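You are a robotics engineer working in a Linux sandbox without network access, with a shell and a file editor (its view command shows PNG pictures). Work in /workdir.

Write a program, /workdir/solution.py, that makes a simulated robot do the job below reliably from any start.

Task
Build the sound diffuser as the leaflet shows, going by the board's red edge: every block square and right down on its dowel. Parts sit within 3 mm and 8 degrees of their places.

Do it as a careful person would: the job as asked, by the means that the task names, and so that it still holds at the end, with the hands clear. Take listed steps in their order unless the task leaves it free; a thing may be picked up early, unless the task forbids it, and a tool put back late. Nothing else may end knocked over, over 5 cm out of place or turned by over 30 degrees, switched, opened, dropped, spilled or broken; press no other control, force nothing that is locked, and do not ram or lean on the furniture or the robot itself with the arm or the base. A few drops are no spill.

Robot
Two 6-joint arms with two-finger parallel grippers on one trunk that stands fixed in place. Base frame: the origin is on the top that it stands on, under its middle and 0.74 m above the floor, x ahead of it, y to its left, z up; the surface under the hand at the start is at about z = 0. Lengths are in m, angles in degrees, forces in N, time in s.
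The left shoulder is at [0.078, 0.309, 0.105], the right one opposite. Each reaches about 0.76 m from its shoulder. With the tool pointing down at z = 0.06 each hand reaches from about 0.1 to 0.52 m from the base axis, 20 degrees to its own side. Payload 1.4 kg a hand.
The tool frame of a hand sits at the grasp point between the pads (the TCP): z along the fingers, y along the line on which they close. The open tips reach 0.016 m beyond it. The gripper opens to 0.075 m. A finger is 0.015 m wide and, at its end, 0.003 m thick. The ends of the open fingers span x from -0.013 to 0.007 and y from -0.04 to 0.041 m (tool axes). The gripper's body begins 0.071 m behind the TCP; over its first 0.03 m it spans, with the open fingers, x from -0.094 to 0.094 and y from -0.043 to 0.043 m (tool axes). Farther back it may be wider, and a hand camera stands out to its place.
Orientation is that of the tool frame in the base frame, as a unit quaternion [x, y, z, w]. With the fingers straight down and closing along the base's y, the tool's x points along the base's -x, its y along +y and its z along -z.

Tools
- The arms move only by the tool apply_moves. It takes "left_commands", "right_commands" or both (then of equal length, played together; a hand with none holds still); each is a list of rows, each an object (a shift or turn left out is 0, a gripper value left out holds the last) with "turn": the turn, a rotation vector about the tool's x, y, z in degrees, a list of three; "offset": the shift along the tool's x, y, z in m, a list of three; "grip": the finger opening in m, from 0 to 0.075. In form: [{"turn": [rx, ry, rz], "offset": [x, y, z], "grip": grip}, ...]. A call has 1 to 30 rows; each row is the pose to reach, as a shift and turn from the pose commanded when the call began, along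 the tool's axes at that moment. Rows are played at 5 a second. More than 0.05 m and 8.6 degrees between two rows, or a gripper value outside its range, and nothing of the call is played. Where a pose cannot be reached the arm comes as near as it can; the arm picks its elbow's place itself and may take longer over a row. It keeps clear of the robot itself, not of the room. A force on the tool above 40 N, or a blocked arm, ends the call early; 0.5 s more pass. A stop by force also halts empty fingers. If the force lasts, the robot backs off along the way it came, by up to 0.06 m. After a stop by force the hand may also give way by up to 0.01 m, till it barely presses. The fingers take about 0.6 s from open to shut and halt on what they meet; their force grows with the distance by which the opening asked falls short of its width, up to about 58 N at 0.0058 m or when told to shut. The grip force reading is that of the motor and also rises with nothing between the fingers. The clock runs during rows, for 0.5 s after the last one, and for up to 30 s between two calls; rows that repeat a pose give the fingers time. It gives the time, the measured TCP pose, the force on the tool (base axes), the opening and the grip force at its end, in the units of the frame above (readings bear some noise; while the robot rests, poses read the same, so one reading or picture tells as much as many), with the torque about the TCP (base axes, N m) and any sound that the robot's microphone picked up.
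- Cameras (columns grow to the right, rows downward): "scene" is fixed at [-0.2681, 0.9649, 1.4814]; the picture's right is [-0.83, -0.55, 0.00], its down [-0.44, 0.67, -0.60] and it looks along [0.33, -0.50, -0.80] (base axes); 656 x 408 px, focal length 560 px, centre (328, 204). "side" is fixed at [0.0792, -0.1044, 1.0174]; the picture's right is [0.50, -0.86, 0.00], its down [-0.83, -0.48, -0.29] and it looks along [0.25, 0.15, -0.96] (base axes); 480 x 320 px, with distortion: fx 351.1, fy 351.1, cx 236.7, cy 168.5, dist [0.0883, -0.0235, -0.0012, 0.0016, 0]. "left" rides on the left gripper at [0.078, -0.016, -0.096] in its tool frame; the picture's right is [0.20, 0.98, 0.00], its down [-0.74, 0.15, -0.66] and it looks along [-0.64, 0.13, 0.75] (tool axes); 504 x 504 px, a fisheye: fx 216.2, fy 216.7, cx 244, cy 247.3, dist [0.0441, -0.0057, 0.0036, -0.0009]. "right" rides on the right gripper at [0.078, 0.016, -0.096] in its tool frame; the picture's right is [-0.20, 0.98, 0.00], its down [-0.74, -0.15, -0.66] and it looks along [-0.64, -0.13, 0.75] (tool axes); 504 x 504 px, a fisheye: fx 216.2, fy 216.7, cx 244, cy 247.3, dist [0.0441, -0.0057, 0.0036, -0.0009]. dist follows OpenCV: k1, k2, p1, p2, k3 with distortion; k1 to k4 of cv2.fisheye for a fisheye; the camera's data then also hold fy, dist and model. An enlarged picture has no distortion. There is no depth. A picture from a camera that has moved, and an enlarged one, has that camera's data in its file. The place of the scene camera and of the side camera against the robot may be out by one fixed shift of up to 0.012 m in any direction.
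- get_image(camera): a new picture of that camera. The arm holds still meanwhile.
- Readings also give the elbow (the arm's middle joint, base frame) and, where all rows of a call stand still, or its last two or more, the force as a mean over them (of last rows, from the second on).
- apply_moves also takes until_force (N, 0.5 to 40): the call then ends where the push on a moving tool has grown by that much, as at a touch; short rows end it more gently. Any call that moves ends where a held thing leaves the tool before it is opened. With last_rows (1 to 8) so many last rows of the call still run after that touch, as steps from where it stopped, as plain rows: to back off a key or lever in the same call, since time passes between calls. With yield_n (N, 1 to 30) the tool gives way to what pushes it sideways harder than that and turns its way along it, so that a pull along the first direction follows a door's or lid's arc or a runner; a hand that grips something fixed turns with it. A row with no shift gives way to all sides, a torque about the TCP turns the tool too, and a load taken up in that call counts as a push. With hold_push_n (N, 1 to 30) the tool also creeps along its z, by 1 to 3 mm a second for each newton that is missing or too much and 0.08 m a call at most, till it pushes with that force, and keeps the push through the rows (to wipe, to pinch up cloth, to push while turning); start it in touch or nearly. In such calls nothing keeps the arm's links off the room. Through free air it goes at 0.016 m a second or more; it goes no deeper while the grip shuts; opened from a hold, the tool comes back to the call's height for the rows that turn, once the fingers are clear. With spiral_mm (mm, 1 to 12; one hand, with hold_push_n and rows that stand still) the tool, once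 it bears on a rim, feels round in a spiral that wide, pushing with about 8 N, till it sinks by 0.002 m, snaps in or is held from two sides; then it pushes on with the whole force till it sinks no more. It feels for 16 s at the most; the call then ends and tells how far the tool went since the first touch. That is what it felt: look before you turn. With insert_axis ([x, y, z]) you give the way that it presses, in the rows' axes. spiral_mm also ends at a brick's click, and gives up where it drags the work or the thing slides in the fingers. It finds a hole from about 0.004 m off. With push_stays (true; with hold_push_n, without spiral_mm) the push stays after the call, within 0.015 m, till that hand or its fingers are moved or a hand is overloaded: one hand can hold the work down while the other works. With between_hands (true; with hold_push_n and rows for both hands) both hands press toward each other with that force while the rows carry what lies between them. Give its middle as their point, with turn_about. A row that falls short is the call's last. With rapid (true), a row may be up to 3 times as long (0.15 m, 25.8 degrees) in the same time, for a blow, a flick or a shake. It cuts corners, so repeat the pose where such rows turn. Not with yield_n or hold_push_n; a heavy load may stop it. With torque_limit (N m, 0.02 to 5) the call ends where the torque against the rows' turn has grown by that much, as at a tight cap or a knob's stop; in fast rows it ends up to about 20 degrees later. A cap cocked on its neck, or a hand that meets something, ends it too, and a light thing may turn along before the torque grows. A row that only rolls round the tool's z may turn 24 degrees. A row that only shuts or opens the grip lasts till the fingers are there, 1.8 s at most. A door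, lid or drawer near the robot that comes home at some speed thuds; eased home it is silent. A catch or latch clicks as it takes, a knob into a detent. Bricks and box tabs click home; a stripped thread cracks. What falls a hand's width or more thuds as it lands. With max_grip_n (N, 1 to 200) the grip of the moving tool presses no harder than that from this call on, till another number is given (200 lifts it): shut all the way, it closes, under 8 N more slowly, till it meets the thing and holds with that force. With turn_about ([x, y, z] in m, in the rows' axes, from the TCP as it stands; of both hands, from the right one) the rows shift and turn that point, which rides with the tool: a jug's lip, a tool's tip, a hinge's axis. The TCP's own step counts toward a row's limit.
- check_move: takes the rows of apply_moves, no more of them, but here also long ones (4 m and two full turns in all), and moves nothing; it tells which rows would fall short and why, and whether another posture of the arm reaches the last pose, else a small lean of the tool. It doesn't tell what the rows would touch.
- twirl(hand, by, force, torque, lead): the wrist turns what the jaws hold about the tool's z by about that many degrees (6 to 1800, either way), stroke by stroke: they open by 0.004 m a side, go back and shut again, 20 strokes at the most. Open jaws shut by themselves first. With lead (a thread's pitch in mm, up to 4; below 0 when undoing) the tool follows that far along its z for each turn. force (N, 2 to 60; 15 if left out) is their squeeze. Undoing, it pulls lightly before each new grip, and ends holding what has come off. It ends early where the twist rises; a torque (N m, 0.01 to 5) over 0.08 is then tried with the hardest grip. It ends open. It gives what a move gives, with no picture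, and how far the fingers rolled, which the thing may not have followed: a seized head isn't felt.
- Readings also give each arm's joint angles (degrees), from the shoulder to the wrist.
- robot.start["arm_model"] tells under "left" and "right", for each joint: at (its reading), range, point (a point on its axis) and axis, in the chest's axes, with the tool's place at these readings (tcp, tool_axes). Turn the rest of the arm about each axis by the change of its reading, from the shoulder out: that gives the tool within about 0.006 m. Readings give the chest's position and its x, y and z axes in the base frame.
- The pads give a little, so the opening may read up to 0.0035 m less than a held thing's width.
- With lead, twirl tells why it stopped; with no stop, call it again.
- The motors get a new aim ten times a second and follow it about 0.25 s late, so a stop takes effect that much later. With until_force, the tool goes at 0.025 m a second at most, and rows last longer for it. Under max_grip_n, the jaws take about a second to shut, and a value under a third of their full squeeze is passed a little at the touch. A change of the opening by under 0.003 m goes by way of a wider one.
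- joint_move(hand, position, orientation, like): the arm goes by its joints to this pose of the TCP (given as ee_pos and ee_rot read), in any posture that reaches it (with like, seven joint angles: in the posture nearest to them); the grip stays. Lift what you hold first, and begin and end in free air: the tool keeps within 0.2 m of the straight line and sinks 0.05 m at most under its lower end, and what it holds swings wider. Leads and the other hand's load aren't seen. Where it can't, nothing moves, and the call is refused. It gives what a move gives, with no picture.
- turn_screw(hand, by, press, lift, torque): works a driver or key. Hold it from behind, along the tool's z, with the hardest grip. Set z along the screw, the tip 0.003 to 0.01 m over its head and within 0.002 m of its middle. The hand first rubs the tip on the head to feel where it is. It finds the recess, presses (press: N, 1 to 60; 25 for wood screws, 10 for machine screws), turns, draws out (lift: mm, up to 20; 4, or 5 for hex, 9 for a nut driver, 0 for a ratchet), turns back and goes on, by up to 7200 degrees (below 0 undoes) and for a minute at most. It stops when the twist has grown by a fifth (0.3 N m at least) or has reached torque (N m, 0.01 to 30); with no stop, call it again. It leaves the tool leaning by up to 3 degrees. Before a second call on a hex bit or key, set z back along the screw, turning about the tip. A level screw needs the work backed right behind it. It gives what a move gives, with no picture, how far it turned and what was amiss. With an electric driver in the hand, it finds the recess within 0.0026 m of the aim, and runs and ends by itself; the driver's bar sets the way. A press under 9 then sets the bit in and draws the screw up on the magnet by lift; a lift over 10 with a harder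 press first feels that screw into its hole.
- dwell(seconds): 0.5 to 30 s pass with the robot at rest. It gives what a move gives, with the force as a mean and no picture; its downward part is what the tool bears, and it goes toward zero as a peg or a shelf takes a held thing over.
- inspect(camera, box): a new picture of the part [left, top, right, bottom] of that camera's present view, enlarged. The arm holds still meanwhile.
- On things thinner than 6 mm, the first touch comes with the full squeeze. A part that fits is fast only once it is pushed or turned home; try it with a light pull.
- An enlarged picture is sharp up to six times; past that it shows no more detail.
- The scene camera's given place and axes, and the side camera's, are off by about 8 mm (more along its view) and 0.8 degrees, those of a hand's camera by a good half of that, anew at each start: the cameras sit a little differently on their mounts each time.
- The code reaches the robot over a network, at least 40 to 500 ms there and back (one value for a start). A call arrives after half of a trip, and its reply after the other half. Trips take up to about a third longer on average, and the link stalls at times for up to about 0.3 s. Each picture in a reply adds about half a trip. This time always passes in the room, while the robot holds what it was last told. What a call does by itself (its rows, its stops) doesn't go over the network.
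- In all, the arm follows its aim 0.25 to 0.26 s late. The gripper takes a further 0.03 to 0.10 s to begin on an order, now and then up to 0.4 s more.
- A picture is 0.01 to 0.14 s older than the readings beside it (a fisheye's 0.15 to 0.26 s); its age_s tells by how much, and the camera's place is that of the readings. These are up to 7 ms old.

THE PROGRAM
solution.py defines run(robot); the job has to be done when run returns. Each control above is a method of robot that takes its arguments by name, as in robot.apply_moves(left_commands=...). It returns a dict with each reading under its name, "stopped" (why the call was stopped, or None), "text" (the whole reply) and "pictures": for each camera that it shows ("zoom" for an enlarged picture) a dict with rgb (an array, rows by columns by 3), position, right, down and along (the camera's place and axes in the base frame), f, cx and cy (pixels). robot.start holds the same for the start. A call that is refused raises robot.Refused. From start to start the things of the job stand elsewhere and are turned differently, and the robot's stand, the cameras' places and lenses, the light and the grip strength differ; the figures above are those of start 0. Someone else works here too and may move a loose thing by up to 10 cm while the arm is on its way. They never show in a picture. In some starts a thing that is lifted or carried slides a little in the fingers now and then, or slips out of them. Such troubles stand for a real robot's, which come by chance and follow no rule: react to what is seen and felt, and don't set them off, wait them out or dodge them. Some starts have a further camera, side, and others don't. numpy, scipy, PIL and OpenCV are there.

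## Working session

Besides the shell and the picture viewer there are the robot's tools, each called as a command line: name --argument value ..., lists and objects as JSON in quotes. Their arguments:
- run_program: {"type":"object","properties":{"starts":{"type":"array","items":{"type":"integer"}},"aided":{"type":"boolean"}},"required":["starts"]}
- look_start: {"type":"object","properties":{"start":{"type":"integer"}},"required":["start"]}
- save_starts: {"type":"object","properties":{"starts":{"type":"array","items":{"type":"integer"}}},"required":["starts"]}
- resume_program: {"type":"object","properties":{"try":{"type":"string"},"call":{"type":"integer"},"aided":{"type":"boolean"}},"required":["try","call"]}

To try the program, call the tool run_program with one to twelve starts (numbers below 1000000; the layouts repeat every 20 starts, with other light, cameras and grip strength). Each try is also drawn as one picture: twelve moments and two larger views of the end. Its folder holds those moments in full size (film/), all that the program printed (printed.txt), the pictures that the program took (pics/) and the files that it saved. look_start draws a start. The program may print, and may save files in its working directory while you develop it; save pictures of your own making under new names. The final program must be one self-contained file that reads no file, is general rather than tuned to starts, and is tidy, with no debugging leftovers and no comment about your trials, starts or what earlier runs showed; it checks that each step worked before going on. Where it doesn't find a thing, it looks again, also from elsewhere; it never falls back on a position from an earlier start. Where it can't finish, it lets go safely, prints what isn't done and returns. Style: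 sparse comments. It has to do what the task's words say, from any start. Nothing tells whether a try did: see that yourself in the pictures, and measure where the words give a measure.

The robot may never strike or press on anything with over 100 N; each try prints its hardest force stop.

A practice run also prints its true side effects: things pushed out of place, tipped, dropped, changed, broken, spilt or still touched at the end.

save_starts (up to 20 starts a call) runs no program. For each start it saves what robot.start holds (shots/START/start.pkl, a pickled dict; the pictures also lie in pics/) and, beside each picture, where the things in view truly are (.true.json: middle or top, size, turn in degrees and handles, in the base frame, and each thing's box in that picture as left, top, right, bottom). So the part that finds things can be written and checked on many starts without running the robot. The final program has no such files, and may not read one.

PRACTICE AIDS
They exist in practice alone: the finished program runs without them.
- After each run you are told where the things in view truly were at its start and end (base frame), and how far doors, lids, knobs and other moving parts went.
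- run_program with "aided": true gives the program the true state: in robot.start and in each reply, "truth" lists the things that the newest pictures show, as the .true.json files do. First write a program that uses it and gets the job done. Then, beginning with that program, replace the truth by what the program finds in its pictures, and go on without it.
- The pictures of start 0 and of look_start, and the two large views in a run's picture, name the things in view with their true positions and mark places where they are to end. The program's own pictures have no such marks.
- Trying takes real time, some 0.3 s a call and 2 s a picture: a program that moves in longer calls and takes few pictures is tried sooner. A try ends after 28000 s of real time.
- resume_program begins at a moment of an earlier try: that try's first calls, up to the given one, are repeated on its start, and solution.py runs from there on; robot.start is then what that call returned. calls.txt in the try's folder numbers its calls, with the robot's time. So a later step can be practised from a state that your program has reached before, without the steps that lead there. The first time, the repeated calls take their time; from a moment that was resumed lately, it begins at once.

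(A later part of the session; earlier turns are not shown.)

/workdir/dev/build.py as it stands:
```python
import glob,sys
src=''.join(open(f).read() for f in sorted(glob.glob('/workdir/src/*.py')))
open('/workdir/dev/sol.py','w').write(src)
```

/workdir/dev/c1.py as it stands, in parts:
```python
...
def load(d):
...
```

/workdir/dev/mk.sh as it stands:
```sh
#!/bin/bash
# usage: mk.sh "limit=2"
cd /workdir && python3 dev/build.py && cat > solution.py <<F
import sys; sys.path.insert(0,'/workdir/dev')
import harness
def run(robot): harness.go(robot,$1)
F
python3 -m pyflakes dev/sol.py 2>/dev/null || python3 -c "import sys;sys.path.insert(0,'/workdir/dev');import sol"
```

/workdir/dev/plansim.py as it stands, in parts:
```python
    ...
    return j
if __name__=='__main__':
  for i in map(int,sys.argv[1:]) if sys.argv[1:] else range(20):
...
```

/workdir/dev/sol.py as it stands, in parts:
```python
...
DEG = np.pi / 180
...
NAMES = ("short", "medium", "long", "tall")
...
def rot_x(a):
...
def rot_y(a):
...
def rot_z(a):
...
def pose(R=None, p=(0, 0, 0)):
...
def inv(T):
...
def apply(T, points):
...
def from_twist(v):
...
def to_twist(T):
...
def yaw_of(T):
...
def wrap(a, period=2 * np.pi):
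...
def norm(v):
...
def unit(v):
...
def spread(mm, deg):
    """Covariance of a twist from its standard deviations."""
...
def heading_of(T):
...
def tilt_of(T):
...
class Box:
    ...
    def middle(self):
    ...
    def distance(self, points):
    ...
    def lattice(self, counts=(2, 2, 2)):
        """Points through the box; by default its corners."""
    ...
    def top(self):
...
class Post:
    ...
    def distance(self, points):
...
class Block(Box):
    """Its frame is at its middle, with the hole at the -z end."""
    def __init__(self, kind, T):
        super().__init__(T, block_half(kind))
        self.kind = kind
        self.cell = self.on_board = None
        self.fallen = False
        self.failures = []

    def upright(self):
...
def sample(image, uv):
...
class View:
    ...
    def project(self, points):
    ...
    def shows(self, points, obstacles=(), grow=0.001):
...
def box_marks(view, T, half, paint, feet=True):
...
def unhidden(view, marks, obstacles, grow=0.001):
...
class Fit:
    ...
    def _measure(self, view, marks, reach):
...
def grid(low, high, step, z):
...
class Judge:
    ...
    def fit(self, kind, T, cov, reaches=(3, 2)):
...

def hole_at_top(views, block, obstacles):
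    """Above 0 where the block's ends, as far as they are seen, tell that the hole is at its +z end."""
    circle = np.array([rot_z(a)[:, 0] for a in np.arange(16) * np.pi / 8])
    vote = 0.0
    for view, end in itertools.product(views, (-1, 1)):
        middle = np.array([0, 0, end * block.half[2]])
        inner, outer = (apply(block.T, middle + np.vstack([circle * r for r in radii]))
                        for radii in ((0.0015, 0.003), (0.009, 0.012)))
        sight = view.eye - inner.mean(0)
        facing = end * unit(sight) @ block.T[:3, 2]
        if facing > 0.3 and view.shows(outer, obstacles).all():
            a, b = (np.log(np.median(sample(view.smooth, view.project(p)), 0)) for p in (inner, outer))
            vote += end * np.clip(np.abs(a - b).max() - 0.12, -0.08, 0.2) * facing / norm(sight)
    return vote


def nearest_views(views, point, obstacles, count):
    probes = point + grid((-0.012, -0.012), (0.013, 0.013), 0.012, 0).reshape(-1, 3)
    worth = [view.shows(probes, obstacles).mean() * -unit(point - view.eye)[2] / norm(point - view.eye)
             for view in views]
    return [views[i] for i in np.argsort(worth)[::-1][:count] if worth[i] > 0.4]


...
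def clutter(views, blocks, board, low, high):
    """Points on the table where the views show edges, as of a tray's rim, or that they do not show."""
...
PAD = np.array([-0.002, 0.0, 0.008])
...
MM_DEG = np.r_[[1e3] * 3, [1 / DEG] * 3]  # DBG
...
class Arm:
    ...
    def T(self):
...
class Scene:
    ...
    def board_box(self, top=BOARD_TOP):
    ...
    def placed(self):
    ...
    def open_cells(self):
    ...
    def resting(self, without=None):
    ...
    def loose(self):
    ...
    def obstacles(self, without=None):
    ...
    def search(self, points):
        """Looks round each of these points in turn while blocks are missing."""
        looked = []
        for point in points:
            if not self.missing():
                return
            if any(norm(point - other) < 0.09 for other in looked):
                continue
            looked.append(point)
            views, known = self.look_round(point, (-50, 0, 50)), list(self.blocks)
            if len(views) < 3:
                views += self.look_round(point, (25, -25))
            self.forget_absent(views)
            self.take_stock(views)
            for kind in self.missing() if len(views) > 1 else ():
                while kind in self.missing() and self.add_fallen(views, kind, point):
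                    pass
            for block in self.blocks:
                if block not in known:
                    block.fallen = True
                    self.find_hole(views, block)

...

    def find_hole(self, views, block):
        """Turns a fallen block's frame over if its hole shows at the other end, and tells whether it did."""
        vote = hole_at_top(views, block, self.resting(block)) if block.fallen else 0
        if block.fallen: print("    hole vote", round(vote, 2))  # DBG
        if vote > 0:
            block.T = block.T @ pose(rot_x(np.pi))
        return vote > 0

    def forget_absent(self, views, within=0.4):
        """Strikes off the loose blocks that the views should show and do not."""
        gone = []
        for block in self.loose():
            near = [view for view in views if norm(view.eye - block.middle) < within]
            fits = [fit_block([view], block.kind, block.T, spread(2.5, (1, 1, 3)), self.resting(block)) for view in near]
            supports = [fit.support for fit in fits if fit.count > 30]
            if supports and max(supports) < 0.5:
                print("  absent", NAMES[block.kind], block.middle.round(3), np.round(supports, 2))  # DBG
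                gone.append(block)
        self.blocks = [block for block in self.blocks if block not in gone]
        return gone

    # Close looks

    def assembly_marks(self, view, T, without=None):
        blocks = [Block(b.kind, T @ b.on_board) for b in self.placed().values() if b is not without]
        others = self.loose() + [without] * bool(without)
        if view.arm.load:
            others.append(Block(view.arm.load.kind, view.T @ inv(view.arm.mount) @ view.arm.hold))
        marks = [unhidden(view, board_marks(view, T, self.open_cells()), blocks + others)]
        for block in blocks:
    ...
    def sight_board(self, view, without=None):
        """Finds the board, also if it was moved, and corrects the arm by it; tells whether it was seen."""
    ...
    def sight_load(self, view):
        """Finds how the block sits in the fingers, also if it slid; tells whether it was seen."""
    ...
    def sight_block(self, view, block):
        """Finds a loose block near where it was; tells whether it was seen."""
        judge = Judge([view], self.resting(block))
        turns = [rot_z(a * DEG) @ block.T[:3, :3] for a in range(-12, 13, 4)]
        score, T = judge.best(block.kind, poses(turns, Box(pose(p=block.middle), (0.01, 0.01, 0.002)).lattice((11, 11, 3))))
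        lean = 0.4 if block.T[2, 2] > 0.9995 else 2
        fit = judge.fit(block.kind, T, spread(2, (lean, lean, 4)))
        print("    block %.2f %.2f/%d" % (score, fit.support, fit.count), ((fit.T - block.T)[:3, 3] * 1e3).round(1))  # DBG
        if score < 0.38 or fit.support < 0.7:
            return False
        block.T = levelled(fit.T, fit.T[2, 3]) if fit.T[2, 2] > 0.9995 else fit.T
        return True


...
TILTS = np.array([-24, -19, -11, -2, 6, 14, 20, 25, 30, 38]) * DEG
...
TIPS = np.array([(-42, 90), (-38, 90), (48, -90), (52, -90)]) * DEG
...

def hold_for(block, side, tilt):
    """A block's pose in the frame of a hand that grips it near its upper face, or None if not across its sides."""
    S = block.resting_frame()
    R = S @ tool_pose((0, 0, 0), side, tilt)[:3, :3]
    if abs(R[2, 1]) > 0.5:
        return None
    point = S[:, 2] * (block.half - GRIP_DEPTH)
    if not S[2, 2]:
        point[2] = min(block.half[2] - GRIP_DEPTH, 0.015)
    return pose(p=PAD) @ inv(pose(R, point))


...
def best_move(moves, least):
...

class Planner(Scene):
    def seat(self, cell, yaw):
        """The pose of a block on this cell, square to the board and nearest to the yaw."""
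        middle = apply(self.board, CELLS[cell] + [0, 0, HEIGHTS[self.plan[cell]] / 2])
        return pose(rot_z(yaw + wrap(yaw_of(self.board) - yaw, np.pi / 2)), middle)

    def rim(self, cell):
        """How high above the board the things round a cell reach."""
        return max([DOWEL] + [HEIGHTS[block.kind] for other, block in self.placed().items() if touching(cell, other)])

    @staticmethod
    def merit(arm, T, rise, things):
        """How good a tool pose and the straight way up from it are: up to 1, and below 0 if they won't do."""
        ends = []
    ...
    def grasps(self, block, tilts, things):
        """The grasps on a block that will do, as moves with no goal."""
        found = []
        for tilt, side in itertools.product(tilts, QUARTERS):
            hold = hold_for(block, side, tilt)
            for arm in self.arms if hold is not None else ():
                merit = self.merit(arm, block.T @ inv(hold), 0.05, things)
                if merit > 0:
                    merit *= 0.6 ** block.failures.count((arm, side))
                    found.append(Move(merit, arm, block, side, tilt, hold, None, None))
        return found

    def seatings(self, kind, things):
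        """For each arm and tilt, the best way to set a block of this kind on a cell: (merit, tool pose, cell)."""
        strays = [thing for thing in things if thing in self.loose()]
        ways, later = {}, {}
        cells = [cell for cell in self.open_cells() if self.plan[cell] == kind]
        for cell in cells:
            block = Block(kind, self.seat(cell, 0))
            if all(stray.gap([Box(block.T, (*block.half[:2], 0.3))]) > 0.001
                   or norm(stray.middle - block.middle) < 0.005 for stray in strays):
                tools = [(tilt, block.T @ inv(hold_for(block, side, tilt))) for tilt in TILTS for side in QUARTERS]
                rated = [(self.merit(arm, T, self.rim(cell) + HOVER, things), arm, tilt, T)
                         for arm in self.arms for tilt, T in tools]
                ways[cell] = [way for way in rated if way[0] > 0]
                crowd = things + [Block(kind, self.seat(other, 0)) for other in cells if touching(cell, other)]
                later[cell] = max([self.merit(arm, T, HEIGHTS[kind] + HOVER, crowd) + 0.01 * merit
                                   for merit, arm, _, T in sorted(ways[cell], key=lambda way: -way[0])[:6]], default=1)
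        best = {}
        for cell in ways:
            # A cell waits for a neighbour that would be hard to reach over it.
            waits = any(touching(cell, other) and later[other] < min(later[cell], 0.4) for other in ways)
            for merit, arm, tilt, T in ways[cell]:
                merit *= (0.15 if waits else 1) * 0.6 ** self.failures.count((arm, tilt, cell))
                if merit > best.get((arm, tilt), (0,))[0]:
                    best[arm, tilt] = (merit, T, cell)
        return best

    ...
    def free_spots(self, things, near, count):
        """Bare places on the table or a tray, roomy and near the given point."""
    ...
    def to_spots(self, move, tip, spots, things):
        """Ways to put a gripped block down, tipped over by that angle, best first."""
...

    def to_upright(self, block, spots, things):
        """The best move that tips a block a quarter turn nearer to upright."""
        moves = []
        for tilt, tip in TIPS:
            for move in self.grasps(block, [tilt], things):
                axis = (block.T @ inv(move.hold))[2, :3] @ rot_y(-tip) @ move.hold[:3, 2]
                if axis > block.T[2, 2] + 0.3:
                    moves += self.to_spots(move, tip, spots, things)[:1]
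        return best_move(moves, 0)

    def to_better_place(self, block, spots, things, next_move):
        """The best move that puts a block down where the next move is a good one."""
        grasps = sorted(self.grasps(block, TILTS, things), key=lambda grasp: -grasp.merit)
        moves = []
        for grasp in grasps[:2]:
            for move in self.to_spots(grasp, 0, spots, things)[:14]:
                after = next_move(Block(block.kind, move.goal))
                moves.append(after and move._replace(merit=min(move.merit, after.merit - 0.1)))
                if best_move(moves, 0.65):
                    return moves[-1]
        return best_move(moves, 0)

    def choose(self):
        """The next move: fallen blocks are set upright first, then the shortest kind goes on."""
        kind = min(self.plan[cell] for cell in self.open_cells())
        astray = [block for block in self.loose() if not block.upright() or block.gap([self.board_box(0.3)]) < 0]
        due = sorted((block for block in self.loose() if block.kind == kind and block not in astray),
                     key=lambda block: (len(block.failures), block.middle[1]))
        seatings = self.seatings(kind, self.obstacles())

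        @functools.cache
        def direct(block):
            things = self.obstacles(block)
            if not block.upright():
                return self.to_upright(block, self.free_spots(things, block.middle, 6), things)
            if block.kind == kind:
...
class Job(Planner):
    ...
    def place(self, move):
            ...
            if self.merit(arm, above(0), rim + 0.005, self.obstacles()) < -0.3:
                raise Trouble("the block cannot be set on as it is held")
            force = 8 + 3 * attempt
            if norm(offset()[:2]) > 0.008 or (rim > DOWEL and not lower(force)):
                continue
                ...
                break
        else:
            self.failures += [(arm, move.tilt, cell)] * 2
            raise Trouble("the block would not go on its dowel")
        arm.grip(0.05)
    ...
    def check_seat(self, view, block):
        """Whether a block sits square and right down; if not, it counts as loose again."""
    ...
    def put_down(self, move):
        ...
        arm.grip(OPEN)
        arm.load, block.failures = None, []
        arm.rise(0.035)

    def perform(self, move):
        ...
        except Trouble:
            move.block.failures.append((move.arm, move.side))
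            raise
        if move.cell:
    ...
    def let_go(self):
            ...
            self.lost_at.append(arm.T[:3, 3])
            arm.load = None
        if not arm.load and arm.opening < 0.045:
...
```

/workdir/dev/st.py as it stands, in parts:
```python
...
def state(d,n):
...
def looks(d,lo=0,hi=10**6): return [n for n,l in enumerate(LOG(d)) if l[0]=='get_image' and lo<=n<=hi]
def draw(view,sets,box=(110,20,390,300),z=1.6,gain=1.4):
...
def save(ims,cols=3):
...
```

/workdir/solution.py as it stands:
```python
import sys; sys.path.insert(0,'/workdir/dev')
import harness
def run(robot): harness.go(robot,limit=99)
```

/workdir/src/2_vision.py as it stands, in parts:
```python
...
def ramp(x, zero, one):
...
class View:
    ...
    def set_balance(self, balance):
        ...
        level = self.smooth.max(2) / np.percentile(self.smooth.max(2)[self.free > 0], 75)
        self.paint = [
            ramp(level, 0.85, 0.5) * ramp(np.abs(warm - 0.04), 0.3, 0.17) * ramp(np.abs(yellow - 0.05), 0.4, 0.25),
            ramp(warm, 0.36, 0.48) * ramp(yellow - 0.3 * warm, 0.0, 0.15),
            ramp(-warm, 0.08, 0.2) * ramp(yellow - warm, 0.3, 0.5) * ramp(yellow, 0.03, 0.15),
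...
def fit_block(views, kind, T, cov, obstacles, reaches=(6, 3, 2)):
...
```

```bash
cd /workdir/dev && cat > f2.py <<'E'
from st import *
ims=[]
d='014_start24'
for n in looks(d,169,188):
    job,arm,view=state(d,n)
    ims+=[draw(view,[],(110,20,390,300),1.4,1.3)]
save(ims,3)
E
python3 f2.py
```

```text
(no output)
```

View /workdir/v/m.png

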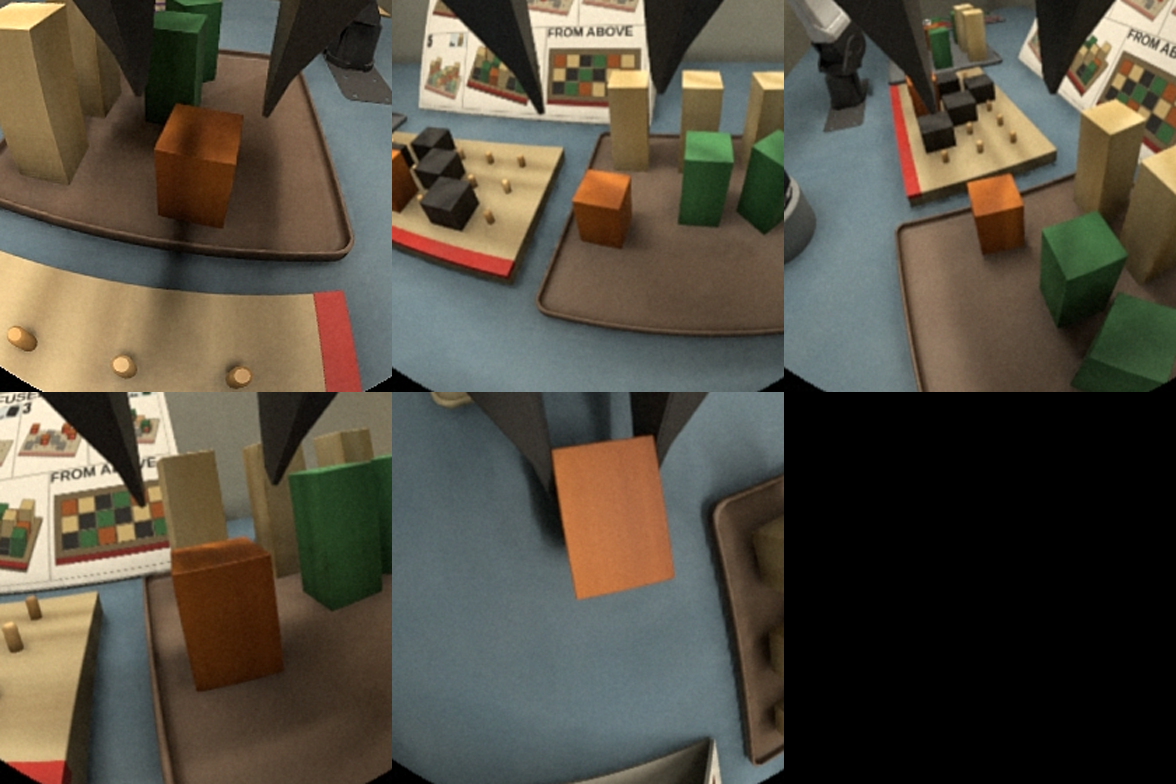

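```bash
cd /workdir/dev && cat > f3.py <<'E'
from st import *
d='014_start24'
n=looks(d,226,240)[0];job,arm,view=state(d,n)
b=[b for b in job.loose() if not b.upright()][0];print(b.T.round(3).tolist())
th=job.obstacles(b)
for tilts in (TILTS,TIPS[:,0]):
  print([(m.arm.hand[0],round(m.tilt/DEG),round(heading_of(b.T@inv(m.hold))/DEG),round(m.merit,2)) for m in job.grasps(b,tilts,th)])
print(np.array(job.free_spots(th,b.middle,6)).round(2).tolist(),np.array(job.free_spots(th,np.array([.25,0,0]),5)).round(2).tolist())
im=np.full((600,1200,3),255,np.uint8)
def px(p): return (int((0.75-p[1])*1000),int((0.6-p[0])*1000))
for p in job.clutter.tree.data: cv2.circle(im,px(p),1,(150,150,150),-1)
for x in job.blocks+[job.board_box(),job.leaflet]: cv2.polylines(im,[cv2.convexHull(np.array([px(p) for p in x.lattice()]))],True,(0,0,200))
for p in job.free_spots(th,np.array([.25,0,0]),15): cv2.circle(im,px(p),5,(0,150,0),-1)
cv2.imwrite('../v/m.png',im)
E
python3 f3.py
```

```text
[[0.992, 0.0, 0.123, 0.451], [-0.123, 0.0, 0.992, -0.279], [0.0, -1.0, 0.0, 0.024], [0.0, 0.0, 0.0, 1.0]]
[('r', -24, -97, np.float64(0.6)), ('r', -19, -97, np.float64(0.61)), ('r', -11, 83, np.float64(0.15)), ('r', -11, -97, np.float64(0.63)), ('r', -2, 83, np.float64(0.47)), ('r', -2, -97, np.float64(0.62)), ('r', 6, 83, np.float64(0.63)), ('r', 6, -97, np.float64(0.53)), ('r', 14, 83, np.float64(0.8)), ('r', 14, -97, np.float64(0.39)), ('r', 20, 83, np.float64(0.87)), ('r', 20, -97, np.float64(0.25)), ('r', 25, 83, np.float64(0.83)), ('r', 30, 83, np.float64(0.79)), ('r', 38, 83, np.float64(0.73))]
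[('r', -42, -97, np.float64(0.59)), ('r', -38, -97, np.float64(0.59)), ('r', 48, 83, np.float64(0.68)), ('r', 52, 83, np.float64(0.63))]
[[0.45, -0.28, 0.0], [0.23, -0.32, 0.0], [0.21, -0.08, 0.0], [0.27, -0.08, 0.0], [0.19, -0.22, 0.0], [0.19, -0.16, 0.0]] [[0.21, -0.08, 0.0], [0.27, -0.08, 0.0], [0.19, -0.16, 0.0], [0.45, -0.28, 0.0], [0.19, -0.22, 0.0]]
```

View /workdir/v/m.png

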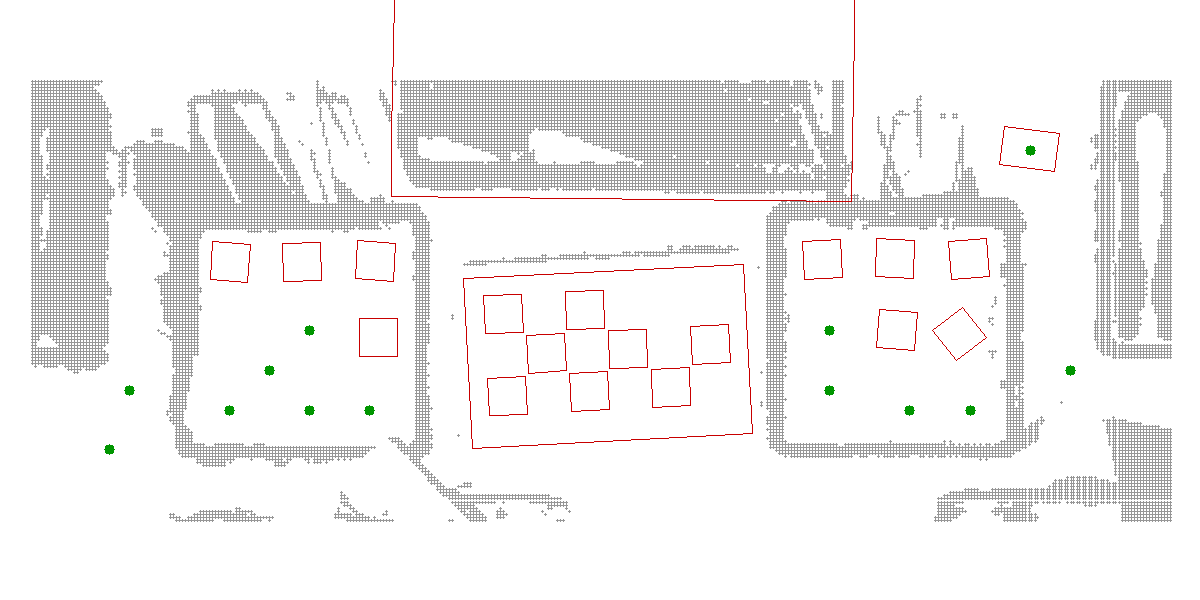

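```bash
cd /workdir && python3 - <<'E'
p='src/2_vision.py';s=open(p).read()
s=s.replace('''        self.paint = [
            ramp(level, 0.85, 0.5) * ramp(np.abs(warm - 0.04), 0.3, 0.17) * ramp(np.abs(yellow - 0.05), 0.4, 0.25),
''','''        # Hue tells little in the dark, and black paint looks grey where it glares.
        lit = 1 / (1 + 22 / self.smooth[..., 1])
        grey = ramp(lit * np.abs(warm - 0.04), 0.22, 0.12) * ramp(lit * np.abs(yellow - 0.05), 0.28, 0.17)
        self.paint = [
            grey * np.maximum(ramp(level, 0.85, 0.5), 0.3),
''')
open(p,'w').write(s)
E
python3 dev/build.py; cd dev; cat > ev.py <<'E'
from st import *
import io,contextlib,collections,copy
from multiprocessing import Pool
def one(d):
    R=collections.defaultdict(list);rng=np.random.default_rng(0)
    for n in looks(d,40):
        job,arm,view=state(d,n)
        if not job.clutter: continue
        tag=d[4:].replace('start','')+':%d'%n
        pad=apply(arm.T,PAD)
        b=min(job.resting(),key=lambda b:norm((b.middle-pad)[:2]));near=norm((b.middle-pad)[:2])<.012 and pad[2]-b.top()<.05
        o=io.StringIO()
        with contextlib.redirect_stdout(o):
            if arm.load:
                if job.board_box(1).distance(pad)<0: job.sight_board(view)
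                job.sight_load(view);k=arm.load.kind
            elif near and b.cell: job.sight_board(view,b);job.check_seat(view,b);k=b.kind
            elif near: job.sight_block(view,b);k=b.kind
            else: continue
        for l in o.getvalue().split('\n'):
            w=l.split()
            if not w or w[1]=='again': continue
            if w[0]=='block': R['score',k].append((float(w[1]),tag));w.pop(1)
            R[w[0],k if w[0]!='board' else 9].append((float(w[1].split('/')[0]),tag))
        if near and not b.cell and not arm.load:
            for x in job.loose():
                if norm(view.eye-x.middle)<.25:
                    f=fit_block([view],x.kind,x.T,spread(2.5,(1,1,3)),job.resting(x))
                    if f.count>30: R['present',x.kind].append((round(float(f.support),2),tag))
            T=b.T.copy()
            for a in rng.uniform(0,7,2):
                b.T=pose(p=rot_z(a)[:,0]*rng.uniform(.02,.05))@T;o=io.StringIO()
                f=fit_block([view],b.kind,b.T,spread(2.5,(1,1,3)),job.resting(b));R['~present',k].append((-round(float(f.support),2),tag))
                with contextlib.redirect_stdout(o): job.sight_block(view,b)
                w=o.getvalue().split()
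                if norm(b.middle-T[:3,3])>.004: R['~score',k].append((-float(w[1]),tag));R['~block',k].append((-float(w[2].split('/')[0]),tag))
    return dict(R)
if __name__=='__main__':
    R=collections.defaultdict(list)
    for r in Pool(2).map(one,[x.split('/')[-1] for a in sys.argv[1:] for x in sorted(glob.glob('/workdir/runs/%s*'%a))],1):
        for k in r: R[k]+=r[k]
    for k in sorted(R):
        v=sorted(R[k]);print(*k,len(v),'med',v[len(v)//2][0],' '.join('%.2f@%s'%x for x in v[:4]))
E
time OMP_NUM_THREADS=1 python3 ev.py 013 014
```

```text
block 0 31 med 0.95 0.83@38:73 0.88@2:118 0.90@2:84 0.91@2:56
block 1 9 med 0.99 0.96@2:172 0.97@2:153 0.99@24:154 0.99@24:192
block 2 4 med 0.94 0.90@2:224 0.93@2:259 0.94@2:242 0.95@2:206
block 3 5 med 0.96 0.94@2:293 0.94@2:326 0.96@2:309 0.96@2:347
board 9 85 med 0.97 0.86@2:337 0.86@2:364 0.87@2:345 0.88@2:291
load 0 23 med 0.98 0.87@24:131 0.87@2:126 0.91@2:129 0.95@2:111
load 1 15 med 1.0 0.95@2:143 0.95@2:159 0.97@2:162 0.98@2:181
load 2 8 med 0.95 0.87@2:216 0.89@2:212 0.92@2:230 0.93@2:248
load 3 10 med 0.98 0.92@2:337 0.94@2:332 0.96@2:283 0.97@2:318
placed 0 15 med 0.97 0.91@2:116 0.92@2:100 0.94@2:134 0.95@2:82
placed 1 7 med 0.98 0.95@2:151 0.95@2:169 0.96@2:203 0.98@24:168
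placed 2 4 med 1.0 0.92@2:257 1.00@2:222 1.00@2:239 1.00@2:273
placed 3 5 med 0.98 0.81@2:345 0.98@2:306 0.98@2:364 0.99@2:324
present 0 43 med 0.95 0.82@2:56 0.82@38:73 0.90@24:48 0.90@2:56
present 1 51 med 0.98 0.20@38:64 0.26@24:64 0.81@25:54 0.87@2:172
present 2 50 med 0.94 0.45@38:140 0.46@38:113 0.50@38:104 0.50@38:122
present 3 45 med 0.98 0.89@2:153 0.91@25:70 0.93@2:172 0.94@2:224
score 0 31 med 0.53 0.36@38:158 0.40@2:84 0.42@38:113 0.42@38:122
score 1 9 med 0.63 0.51@24:179 0.54@2:172 0.56@24:192 0.62@2:137
score 2 4 med 0.55 0.50@2:206 0.51@2:259 0.55@2:242 0.62@2:224
score 3 5 med 0.56 0.50@2:326 0.54@2:293 0.56@2:309 0.57@2:347
~block 0 62 med -0.41 -0.75@38:122 -0.68@38:48 -0.62@25:97 -0.61@2:84
~block 1 18 med -0.21 -0.60@24:179 -0.46@24:171 -0.41@2:137 -0.32@24:210
~block 2 8 med -0.39 -0.69@2:242 -0.47@2:259 -0.45@2:206 -0.40@2:242
~block 3 10 med -0.31 -0.78@2:293 -0.46@2:309 -0.36@2:276 -0.35@2:276
~present 0 62 med -0.3 -0.74@38:122 -0.61@2:84 -0.57@24:48 -0.52@2:102
~present 1 18 med -0.14 -0.53@24:179 -0.45@2:137 -0.34@24:171 -0.26@24:192
~present 2 8 med -0.28 -0.59@2:242 -0.45@2:206 -0.30@2:242 -0.30@2:259
~present 3 10 med -0.22 -0.43@2:276 -0.39@2:326 -0.35@2:293 -0.24@2:276
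~score 0 62 med -0.2 -0.41@38:122 -0.36@24:125 -0.34@2:118 -0.33@25:97
~score 1 18 med -0.15 -0.29@2:137 -0.28@24:179 -0.24@24:171 -0.23@2:187
~score 2 8 med -0.22 -0.35@2:242 -0.27@2:206 -0.26@2:259 -0.25@2:242
~score 3 10 med -0.18 -0.35@2:276 -0.32@2:276 -0.31@2:293 -0.28@2:309
real	0m13.357s
user	0m21.736s
sys	0m0.416s
```

```bash
cd /workdir/dev && cat > f1.py <<'E'
from st import *
ims=[]
for a in sys.argv[1:]:
    d,n,k=a.split(':');n=int(n);k=int(k);job,arm,view=state(d,n)
    if arm.load and arm.load.kind==k: b=arm.load;b.T=arm.T@arm.hold
    else:
        F=[(fit_block([view],k,b.T,spread(2.5,(1,1,3)),job.resting(b)),b) for b in job.resting() if b.kind==k and norm(view.eye-b.middle)<.25]
        b=min([x for x in F if x[0].count>30],key=lambda x:x[0].support)[1]
    if b.cell: job.sight_board(view,b)
    f=fit_block([view],k,b.T,spread(2.5,(1,1,3)),job.resting(b))
    print(d,n,f.support,f.count,f.twist*MM_DEG)
    u=view.project(b.middle).astype(int).clip(70,430);box=(u[0]-70,u[1]-70,u[0]+70,u[1]+70)
    m=unhidden(view,box_marks(view,f.T,b.half,k),job.resting(b),.002)
    J,o,w=f._measure(view,m,2);good=(w*(abs(o)<1)).max(1)>.25
    ims+=[draw(view,[m[good],m[~good]],box,2.2,1.5)]
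    view.rgb=np.dstack([view.paint[k]*120]*3);ims.append(draw(view,[],box,2.2,2))
save(ims,4)
E
python3 f1.py 014_start38:140:2 014_start38:104:2
```

```text
014_start38 140 0.448879 53 [-0.4  0.4  0.4  0.6  0.1  0.9]
014_start38 104 0.49529433 48 [ 1.7  0.3  0.   0.6 -0.1  0.4]
```

View /workdir/v/m.png

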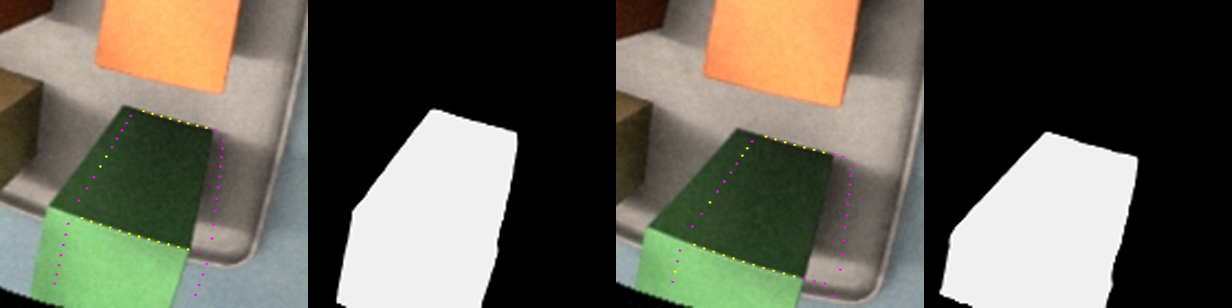

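```bash
cd /workdir && cat > dev/ed.py <<'E'
def sub(p,*pairs):
    p='/workdir/src/'+[f for f in __import__('os').listdir('/workdir/src') if f.startswith(str(p))][0];s=open(p).read()
    for a,b in zip(pairs[::2],pairs[1::2]):
        if isinstance(a,tuple):
            assert s.count(a[0])==1,(s.count(a[0]),a[0]);i=s.index(a[0]);j=s.index(a[1],i+1) if a[1] else len(s);s=s[:i]+b+s[j:]
        else:
            assert s.count(a)==1,(s.count(a),a);s=s.replace(a,b)
    open(p,'w').write(s)
E
cd dev && python3 - <<'E'
from ed import sub
sub(1,'''        self.fallen = False
        self.failures = []
''','''        self.doubt = None
''')
sub(2,('def hole_at_top','def nearest_views'),'''def hole_at_top(views, block, obstacles):
    """Above 0 where the block's ends, as far as they are seen, tell that the hole is at its +z end."""
    circle = np.array([rot_z(a)[:, 0] for a in np.arange(16) * np.pi / 8])
    vote = 0.0
    for view, end in itertools.product(views, (-1, 1)):
        middles = grid((-0.003, -0.003), (0.0031, 0.0031), 0.001, end * block.half[2]).reshape(-1, 1, 3)
        inner, outer = (apply(block.T, middles + circle * radius) for radius in (0.0025, 0.007))
        sight = view.eye - inner.mean((0, 1))
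        facing = end * unit(sight) @ block.T[:3, 2]
        if facing > 0.3 and view.shows(outer.reshape(-1, 3), obstacles).all():
            dark, light = (np.log(sample(view.smooth, view.project(ring)).sum(-1)) for ring in (inner, outer))
            step = np.percentile(light - dark, 25, axis=1).max()
            print("    hole", end, round(step, 2), round(facing, 2), round(norm(sight), 2))  # DBG
            vote += end * np.clip(step / 0.12 - 1, -1, 2) * facing * 0.15 / norm(sight)
    return vote


''')
sub(4,'''                    block.fallen = True
''','''                    block.doubt = -0.5 * block.upright()
''',('    def find_hole','    # Close looks'),'''    def find_hole(self, views, block):
        """Turns a stray block's frame over if its hole shows at the other end, and tells whether it did."""
        if block.doubt is None:
            return False
        block.doubt = 0.6 * block.doubt + hole_at_top(views, block, self.resting(block))
        print("    doubt", round(block.doubt, 2))  # DBG
        if block.doubt <= 0:
            return False
        block.T, block.doubt = block.T @ pose(rot_x(np.pi)), -block.doubt
        return True

    def forget_absent(self, views, within=0.4):
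        """Strikes off the loose blocks that the views should show and do not."""
        gone = []
        for block in self.loose():
            fits = {view: fit_block([view], block.kind, block.T, spread(2.5, (1, 1, 3)), self.resting(block))
                    for view in views if norm(view.eye - block.middle) < within}
            clear = [view for view, fit in fits.items() if fit.count > 30]
            if clear and not (any(fits[view].support > 0.68 for view in clear)
                              or any(self.sight_block(view, block) for view in clear)):
                print("  absent", NAMES[block.kind], block.middle.round(3))  # DBG
                gone.append(block)
        self.blocks = [block for block in self.blocks if block not in gone]
        return gone

''','''        if score < 0.38 or fit.support < 0.7:
''','''        if score + fit.support < 1.18:
''')
sub(5,'''                merit = self.merit(arm, block.T @ inv(hold), 0.05, things)
                if merit > 0:
                    merit *= 0.6 ** block.failures.count((arm, side))
''','''                T = block.T @ inv(hold)
                merit = self.merit(arm, T, 0.05, things)
                if merit > 0:
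                    merit *= 0.6 ** sum(other is arm and alike(T, missed) for other, missed in self.missed_grasps)
''','''def hold_for(''','''def alike(A, B):
    return norm((A - B)[:3, 3]) < 0.02 and abs(wrap(heading_of(A) - heading_of(B))) < 30 * DEG


def hold_for(''','''class Planner(Scene):
''','''class Planner(Scene):
    def __init__(self, robot):
        super().__init__(robot)
        self.missed_grasps, self.missed_seats = [], []

''','self.failures.count((arm, tilt, cell))','self.missed_seats.count((arm, tilt, cell))',
'self.failures += [','self.missed_seats += [','''        self.failures = []
''','',
('    def to_upright','    def choose'),'''    def to_upright(self, block, spots, things):
        """The best move that tips a block a quarter turn nearer to upright."""
        moves = []
        for tilt, tip in TIPS:
            for move in self.grasps(block, [tilt], things):
                axis = (block.T @ inv(move.hold))[2, :3] @ rot_y(-tip) @ move.hold[:3, 2]
                if axis > block.T[2, 2] + 0.3:
                    moves += self.to_spots(move, tip, spots, things)
        return self.with_sequel(moves, lambda after: best_move(self.grasps(after, TILTS[5:], things), 0))

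    def to_better_place(self, block, spots, things, next_move):
        """The best move that puts a block down where the next move is a good one."""
        grasps = {(grasp.arm, grasp.side, grasp.tilt > 0): grasp
                  for grasp in sorted(self.grasps(block, TILTS, things), key=lambda grasp: grasp.merit)}
        return self.with_sequel([move for grasp in grasps.values() for move in self.to_spots(grasp, 0, spots, things)],
                                next_move)

    @staticmethod
    def with_sequel(moves, next_move):
        """The best of these moves, each rated together with the move that would follow it."""
        best, tried = None, []
        for move in sorted(moves, key=lambda move: -move.merit):
            if len(tried) > 60 or (best and best.merit > min(move.merit, 0.65)):
                break
            if all(np.abs(move.goal - goal).max() > 0.25 or norm((move.goal - goal)[:3, 3]) > 0.01 for goal in tried):
                tried.append(move.goal)
                after = next_move(Block(move.block.kind, move.goal))
                best = best_move([best, after and move._replace(merit=min(move.merit, after.merit - 0.1))], 0)
        return best

''','''key=lambda block: (len(block.failures), block.middle[1]))''','''key=lambda block: block.middle[1])''',
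'''arm.load, block.failures = None, []''','arm.load = None',
'''            move.block.failures.append((move.arm, move.side))
''','''            self.missed_grasps.append((move.arm, move.block.T @ inv(move.hold)))
''')
E
./mk.sh "limit=99"; python3 - <<'E'
from st import *
d='014_start24'
n=looks(d,226,240)[0];job,arm,view=state(d,n);job.missed_grasps=[];job.missed_seats=[]
for i in range(3):
    t=time.time();m=job.choose();T=m.block.T@inv(m.hold);G=m.goal@inv(m.hold)
    print(m.arm.hand,round(m.merit,2),heading_of(T)//DEG,tilt_of(T)//DEG,m.goal[:3,3]*100,heading_of(G)//DEG,tilt_of(G)//DEG,m.cell,time.time()-t);m.block.T=m.goal
E
(python3 plansim.py 1 3 4 5 &  python3 plansim.py 9 14 15 18; wait)
```

```text
right 0.47 -98.0 6.0 [ 45.  -28.    2.1] 77.0 6.0 None 1.7448105812072754
right 0.57 77.0 48.0 [27.  -8.   2.9] 146.0 -42.0 None 0.45848536491394043
left 0.83 -34.0 29.0 [29.4  8.3  4.9] -88.0 29.0 (4, 2) 0.1973590850830078
1 18 18 rllllrlllrlllllllRl min merit 0.65 gap 5.2 216 418 cpu 9 
3 18 18 rllllrllrrrllrrllRl min merit 0.46 gap 2.3 218 421 cpu 9 
4 18 18 rrllLlrrllrlllrrlll min merit 0.42 gap 4.5 218 421 cpu 12 
5 18 18 rllllrlllrlllrlllRl min merit 0.52 gap 5.2 218 424 cpu 8 
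9 18 18 rlllLlrrllrrllrrrll min merit 0.60 gap 5.2 216 417 cpu 11 
14 18 18 rllllrlllrrllrllRlRl min merit 0.57 gap 5.2 229 440 cpu 12 
15 18 18 rlllLllrllrrllrrlll min merit 0.53 gap 4.0 219 434 cpu 10 
18 18 18 rllllrlllrlllrrrll min merit 0.30 gap 4.3 209 408 cpu 30 
```

```bash
cd /workdir/dev && python3 - <<'E'
from ed import sub
sub(5,'''        if norm(off[:3]) > 0.0035 or abs(off[5]) > 4.5 * DEG:
''','''        if norm(off[:3]) > 0.0035 or abs(off[5]) > 5 * DEG:
''','''        for block in list(self.placed().values()):
            others''','''        for block, cell in itertools.product(self.loose(), self.open_cells()):
            seat = self.seat(cell, yaw_of(block.T))
            off = to_twist(inv(seat) @ block.T)
            if block.kind == self.plan[cell] and norm(off[:3]) < 0.005 and norm(off[3:]) < 6 * DEG:
                self.count_as_placed(block, cell, seat)
        for block in list(self.placed().values()):
            others''','''        arm.load, block.cell, block.T = None, cell, self.seat(cell, yaw)
        block.on_board = inv(self.board) @ block.T
''','''        arm.load = None
        self.count_as_placed(block, cell, self.seat(cell, yaw))
''','''        block.T = seat @ from_twist(off * [0.5, 0.5, 0, 0, 0, 1])
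        block.on_board = inv(self.board) @ block.T
''','''        self.count_as_placed(block, block.cell, seat @ from_twist(off * [0.5, 0.5, 0, 0, 0, 1]))
''','''    def check_seat(''','''    def count_as_placed(self, block, cell, T):
        block.cell, block.T, block.on_board = cell, T, inv(self.board) @ T

    def check_seat(''')
E
./mk.sh "limit=99"
```

```text
(no output)
```

run_program --starts '[26,27,28,29]' --aided true

```text
start 26: the program ran to its end; ended at 641 s after 403 calls; force stops 0; side effects: none; picture: runs/015_start26/film.png
truly, at the start (base frame, m): diffuser board middle [0.308, 0.157, 0.018], turned -100.0 degrees; short diffuser block middle [0.287, 0.517, 0.019], turned -90.0 degrees; short diffuser block middle [0.284, -0.071, 0.019], turned -91.0 degrees; short diffuser block middle [0.284, 0.445, 0.019], turned -94.0 degrees; short diffuser block middle [0.287, -0.147, 0.019], turned -92.0 degrees; short diffuser block middle [0.288, 0.372, 0.019], turned -87.0 degrees; medium diffuser block middle [0.284, -0.232, 0.032], turned -123.0 degrees; medium diffuser block middle [0.357, 0.517, 0.032], turned -90.0 degrees; medium diffuser block middle [0.361, -0.071, 0.032], turned -93.0 degrees; medium diffuser block middle [0.36, 0.444, 0.032], turned -92.0 degrees; long diffuser block middle [0.36, -0.147, 0.044], turned -94.0 degrees; long diffuser block middle [0.357, 0.371, 0.044], turned -90.0 degrees; long diffuser block middle [0.358, -0.218, 0.044], turned -91.0 degrees; long diffuser block middle [0.431, 0.517, 0.044], turned -93.0 degrees; tall diffuser block middle [0.432, -0.073, 0.057], turned -88.0 degrees; tall diffuser block middle [0.431, 0.446, 0.057], turned -88.0 degrees
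truly, at the end (base frame, m): diffuser board middle [0.308, 0.157, 0.018], turned -100.0 degrees; short diffuser block middle [0.311, 0.136, 0.036], turned 170.0 degrees; short diffuser block middle [0.291, 0.264, 0.036], turned -10.0 degrees; short diffuser block middle [0.358, 0.169, 0.036], turned -101.0 degrees; short diffuser block middle [0.263, 0.103, 0.036], turned -14.0 degrees; short diffuser block middle [0.324, 0.217, 0.036], turned -99.0 degrees; medium diffuser block middle [0.297, 0.055, 0.049], turned -99.0 degrees; medium diffuser block middle [0.372, 0.25, 0.049], turned -100.0 degrees; medium diffuser block middle [0.277, 0.184, 0.049], turned -100.0 degrees; long diffuser block middle [0.351, 0.129, 0.061], turned -9.0 degrees; long diffuser block middle [0.284, 0.224, 0.061], turned -99.0 degrees; long diffuser block middle [0.257, 0.062, 0.061], turned -10.0 degrees; long diffuser block middle [0.318, 0.176, 0.061], turned -100.0 degrees; tall diffuser block middle [0.304, 0.096, 0.074], turned -10.0 degrees; tall diffuser block middle [0.365, 0.21, 0.074], turned -99.0 degrees; tall diffuser block middle [0.271, 0.143, 0.074], turned -10.0 degrees
  TROUBLE a block is not where it was call 129
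placed 18
calls 403 sim 640.5 real 927 cpu 45

start 27: the program ran to its end; ended at 675 s after 370 calls; force stops 0; side effects: none; picture: runs/015_start27/film.png
truly, at the start (base frame, m): diffuser board middle [0.283, 0.202, 0.018], turned -96.0 degrees; short diffuser block middle [0.237, 0.567, 0.019], turned -90.0 degrees; short diffuser block middle [0.245, -0.046, 0.019], turned -91.0 degrees; short diffuser block middle [0.234, 0.495, 0.019], turned -94.0 degrees; short diffuser block middle [0.247, -0.122, 0.019], turned -93.0 degrees; short diffuser block middle [0.238, 0.422, 0.019], turned -87.0 degrees; medium diffuser block middle [0.259, -0.201, 0.032], turned 110.0 degrees; medium diffuser block middle [0.305, 0.585, 0.032], turned 176.0 degrees; medium diffuser block middle [0.321, -0.047, 0.032], turned -94.0 degrees; medium diffuser block middle [0.31, 0.494, 0.032], turned -92.0 degrees; long diffuser block middle [0.321, -0.122, 0.044], turned -94.0 degrees; long diffuser block middle [0.327, 0.413, 0.044], turned -172.0 degrees; long diffuser block middle [0.323, -0.208, 0.044], turned -130.0 degrees; long diffuser block middle [0.381, 0.567, 0.044], turned -93.0 degrees; tall diffuser block middle [0.393, -0.049, 0.057], turned -88.0 degrees; tall diffuser block middle [0.381, 0.496, 0.057], turned -88.0 degrees
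truly, at the end (base frame, m): diffuser board middle [0.283, 0.202, 0.018], turned -96.0 degrees; short diffuser block middle [0.259, 0.308, 0.036], turned 174.0 degrees; short diffuser block middle [0.295, 0.263, 0.036], turned -7.0 degrees; short diffuser block middle [0.286, 0.181, 0.036], turned 175.0 degrees; short diffuser block middle [0.241, 0.145, 0.036], turned -7.0 degrees; short diffuser block middle [0.331, 0.217, 0.036], turned -96.0 degrees; medium diffuser block middle [0.278, 0.1, 0.049], turned 173.0 degrees; medium diffuser block middle [0.323, 0.136, 0.049], turned 84.0 degrees; medium diffuser block middle [0.34, 0.299, 0.049], turned -96.0 degrees; medium diffuser block middle [0.25, 0.226, 0.049], turned -96.0 degrees; long diffuser block middle [0.291, 0.222, 0.061], turned -6.0 degrees; long diffuser block middle [0.327, 0.177, 0.061], turned 174.0 degrees; long diffuser block middle [0.236, 0.104, 0.061], turned -96.0 degrees; long diffuser block middle [0.254, 0.267, 0.061], turned -96.0 degrees; tall diffuser block middle [0.336, 0.258, 0.074], turned -6.0 degrees; tall diffuser block middle [0.282, 0.141, 0.074], turned -96.0 degrees

placed 18
calls 370 sim 674.4 real 902 cpu 43

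start 28: the program ran to its end; ended at 567 s after 373 calls; force stops 0; side effects: none; picture: runs/015_start28/film.png
truly, at the start (base frame, m): diffuser board middle [0.27, 0.303, 0.018], turned -88.0 degrees; short diffuser block middle [0.237, 0.667, 0.019], turned -90.0 degrees; short diffuser block middle [0.235, 0.082, 0.019], turned -96.0 degrees; short diffuser block middle [0.234, 0.595, 0.019], turned -94.0 degrees; short diffuser block middle [0.232, 0.006, 0.019], turned -97.0 degrees; short diffuser block middle [0.238, 0.522, 0.019], turned -87.0 degrees; medium diffuser block middle [0.225, -0.066, 0.032], turned -95.0 degrees; medium diffuser block middle [0.321, 0.677, 0.032], turned -88.0 degrees; medium diffuser block middle [0.311, 0.076, 0.032], turned -98.0 degrees; medium diffuser block middle [0.31, 0.594, 0.032], turned -92.0 degrees; long diffuser block middle [0.305, 0.0, 0.044], turned -98.0 degrees; long diffuser block middle [0.307, 0.521, 0.044], turned -90.0 degrees; long diffuser block middle [0.297, -0.07, 0.044], turned -96.0 degrees; long diffuser block middle [0.381, 0.667, 0.044], turned -93.0 degrees; tall diffuser block middle [0.382, 0.068, 0.057], turned -92.0 degrees; tall diffuser block middle [0.381, 0.596, 0.057], turned -88.0 degrees
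truly, at the end (base frame, m): diffuser board middle [0.27, 0.303, 0.018], turned -88.0 degrees; short diffuser block middle [0.231, 0.404, 0.036], turned -178.0 degrees; short diffuser block middle [0.277, 0.283, 0.036], turned 3.0 degrees; short diffuser block middle [0.237, 0.24, 0.036], turned -178.0 degrees; short diffuser block middle [0.316, 0.326, 0.036], turned -88.0 degrees; short diffuser block middle [0.273, 0.365, 0.036], turned -87.0 degrees; medium diffuser block middle [0.319, 0.243, 0.049], turned 2.0 degrees; medium diffuser block middle [0.234, 0.322, 0.049], turned 3.0 degrees; medium diffuser block middle [0.313, 0.408, 0.049], turned -85.0 degrees; medium diffuser block middle [0.28, 0.201, 0.049], turned -87.0 degrees; long diffuser block middle [0.317, 0.285, 0.061], turned -87.0 degrees; long diffuser block middle [0.239, 0.199, 0.061], turned -87.0 degrees; long diffuser block middle [0.275, 0.324, 0.061], turned 3.0 degrees; long diffuser block middle [0.233, 0.364, 0.061], turned -177.0 degrees; tall diffuser block middle [0.272, 0.406, 0.074], turned -88.0 degrees; tall diffuser block middle [0.279, 0.242, 0.074], turned -88.0 degrees

placed 18
calls 373 sim 567.0 real 811 cpu 55

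start 29: the program ran to its end; ended at 590 s after 381 calls; force stops 0; side effects: none; picture: runs/015_start29/film.png
truly, at the start (base frame, m): diffuser board middle [0.27, 0.056, 0.018], turned -76.0 degrees; short diffuser block middle [0.237, 0.467, 0.019], turned -90.0 degrees; short diffuser block middle [0.23, -0.166, 0.019], turned -91.0 degrees; short diffuser block middle [0.234, 0.395, 0.019], turned -94.0 degrees; short diffuser block middle [0.232, -0.242, 0.019], turned -92.0 degrees; short diffuser block middle [0.238, 0.322, 0.019], turned -87.0 degrees; medium diffuser block middle [0.23, -0.314, 0.032], turned -90.0 degrees; medium diffuser block middle [0.307, 0.467, 0.032], turned -90.0 degrees; medium diffuser block middle [0.306, -0.167, 0.032], turned -94.0 degrees; medium diffuser block middle [0.31, 0.394, 0.032], turned -92.0 degrees; long diffuser block middle [0.306, -0.242, 0.044], turned -94.0 degrees; long diffuser block middle [0.307, 0.321, 0.044], turned -90.0 degrees; long diffuser block middle [0.303, -0.313, 0.044], turned -92.0 degrees; long diffuser block middle [0.381, 0.467, 0.044], turned -93.0 degrees; tall diffuser block middle [0.377, -0.169, 0.057], turned -88.0 degrees; tall diffuser block middle [0.381, 0.396, 0.057], turned -88.0 degrees
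truly, at the end (base frame, m): diffuser board middle [0.27, 0.056, 0.018], turned -76.0 degrees; short diffuser block middle [0.261, 0.118, 0.036], turned -166.0 degrees; short diffuser block middle [0.251, -0.011, 0.036], turned -76.0 degrees; short diffuser block middle [0.281, 0.038, 0.036], turned -166.0 degrees; short diffuser block middle [0.211, 0.147, 0.036], turned 14.0 degrees; short diffuser block middle [0.311, 0.088, 0.036], turned -165.0 degrees; medium diffuser block middle [0.301, -0.042, 0.049], turned 14.0 degrees; medium diffuser block middle [0.29, 0.167, 0.049], turned -75.0 degrees; medium diffuser block middle [0.331, 0.008, 0.049], turned -76.0 degrees; medium diffuser block middle [0.231, 0.068, 0.049], turned -165.0 degrees; long diffuser block middle [0.221, 0.107, 0.061], turned 14.0 degrees; long diffuser block middle [0.32, 0.048, 0.061], turned -166.0 degrees; long diffuser block middle [0.261, -0.051, 0.061], turned -76.0 degrees; long diffuser block middle [0.271, 0.078, 0.061], turned -165.0 degrees; tall diffuser block middle [0.241, 0.028, 0.074], turned 14.0 degrees; tall diffuser block middle [0.251, 0.157, 0.074], turned -166.0 degrees

placed 18
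calls 381 sim 589.6 real 822 cpu 44
```

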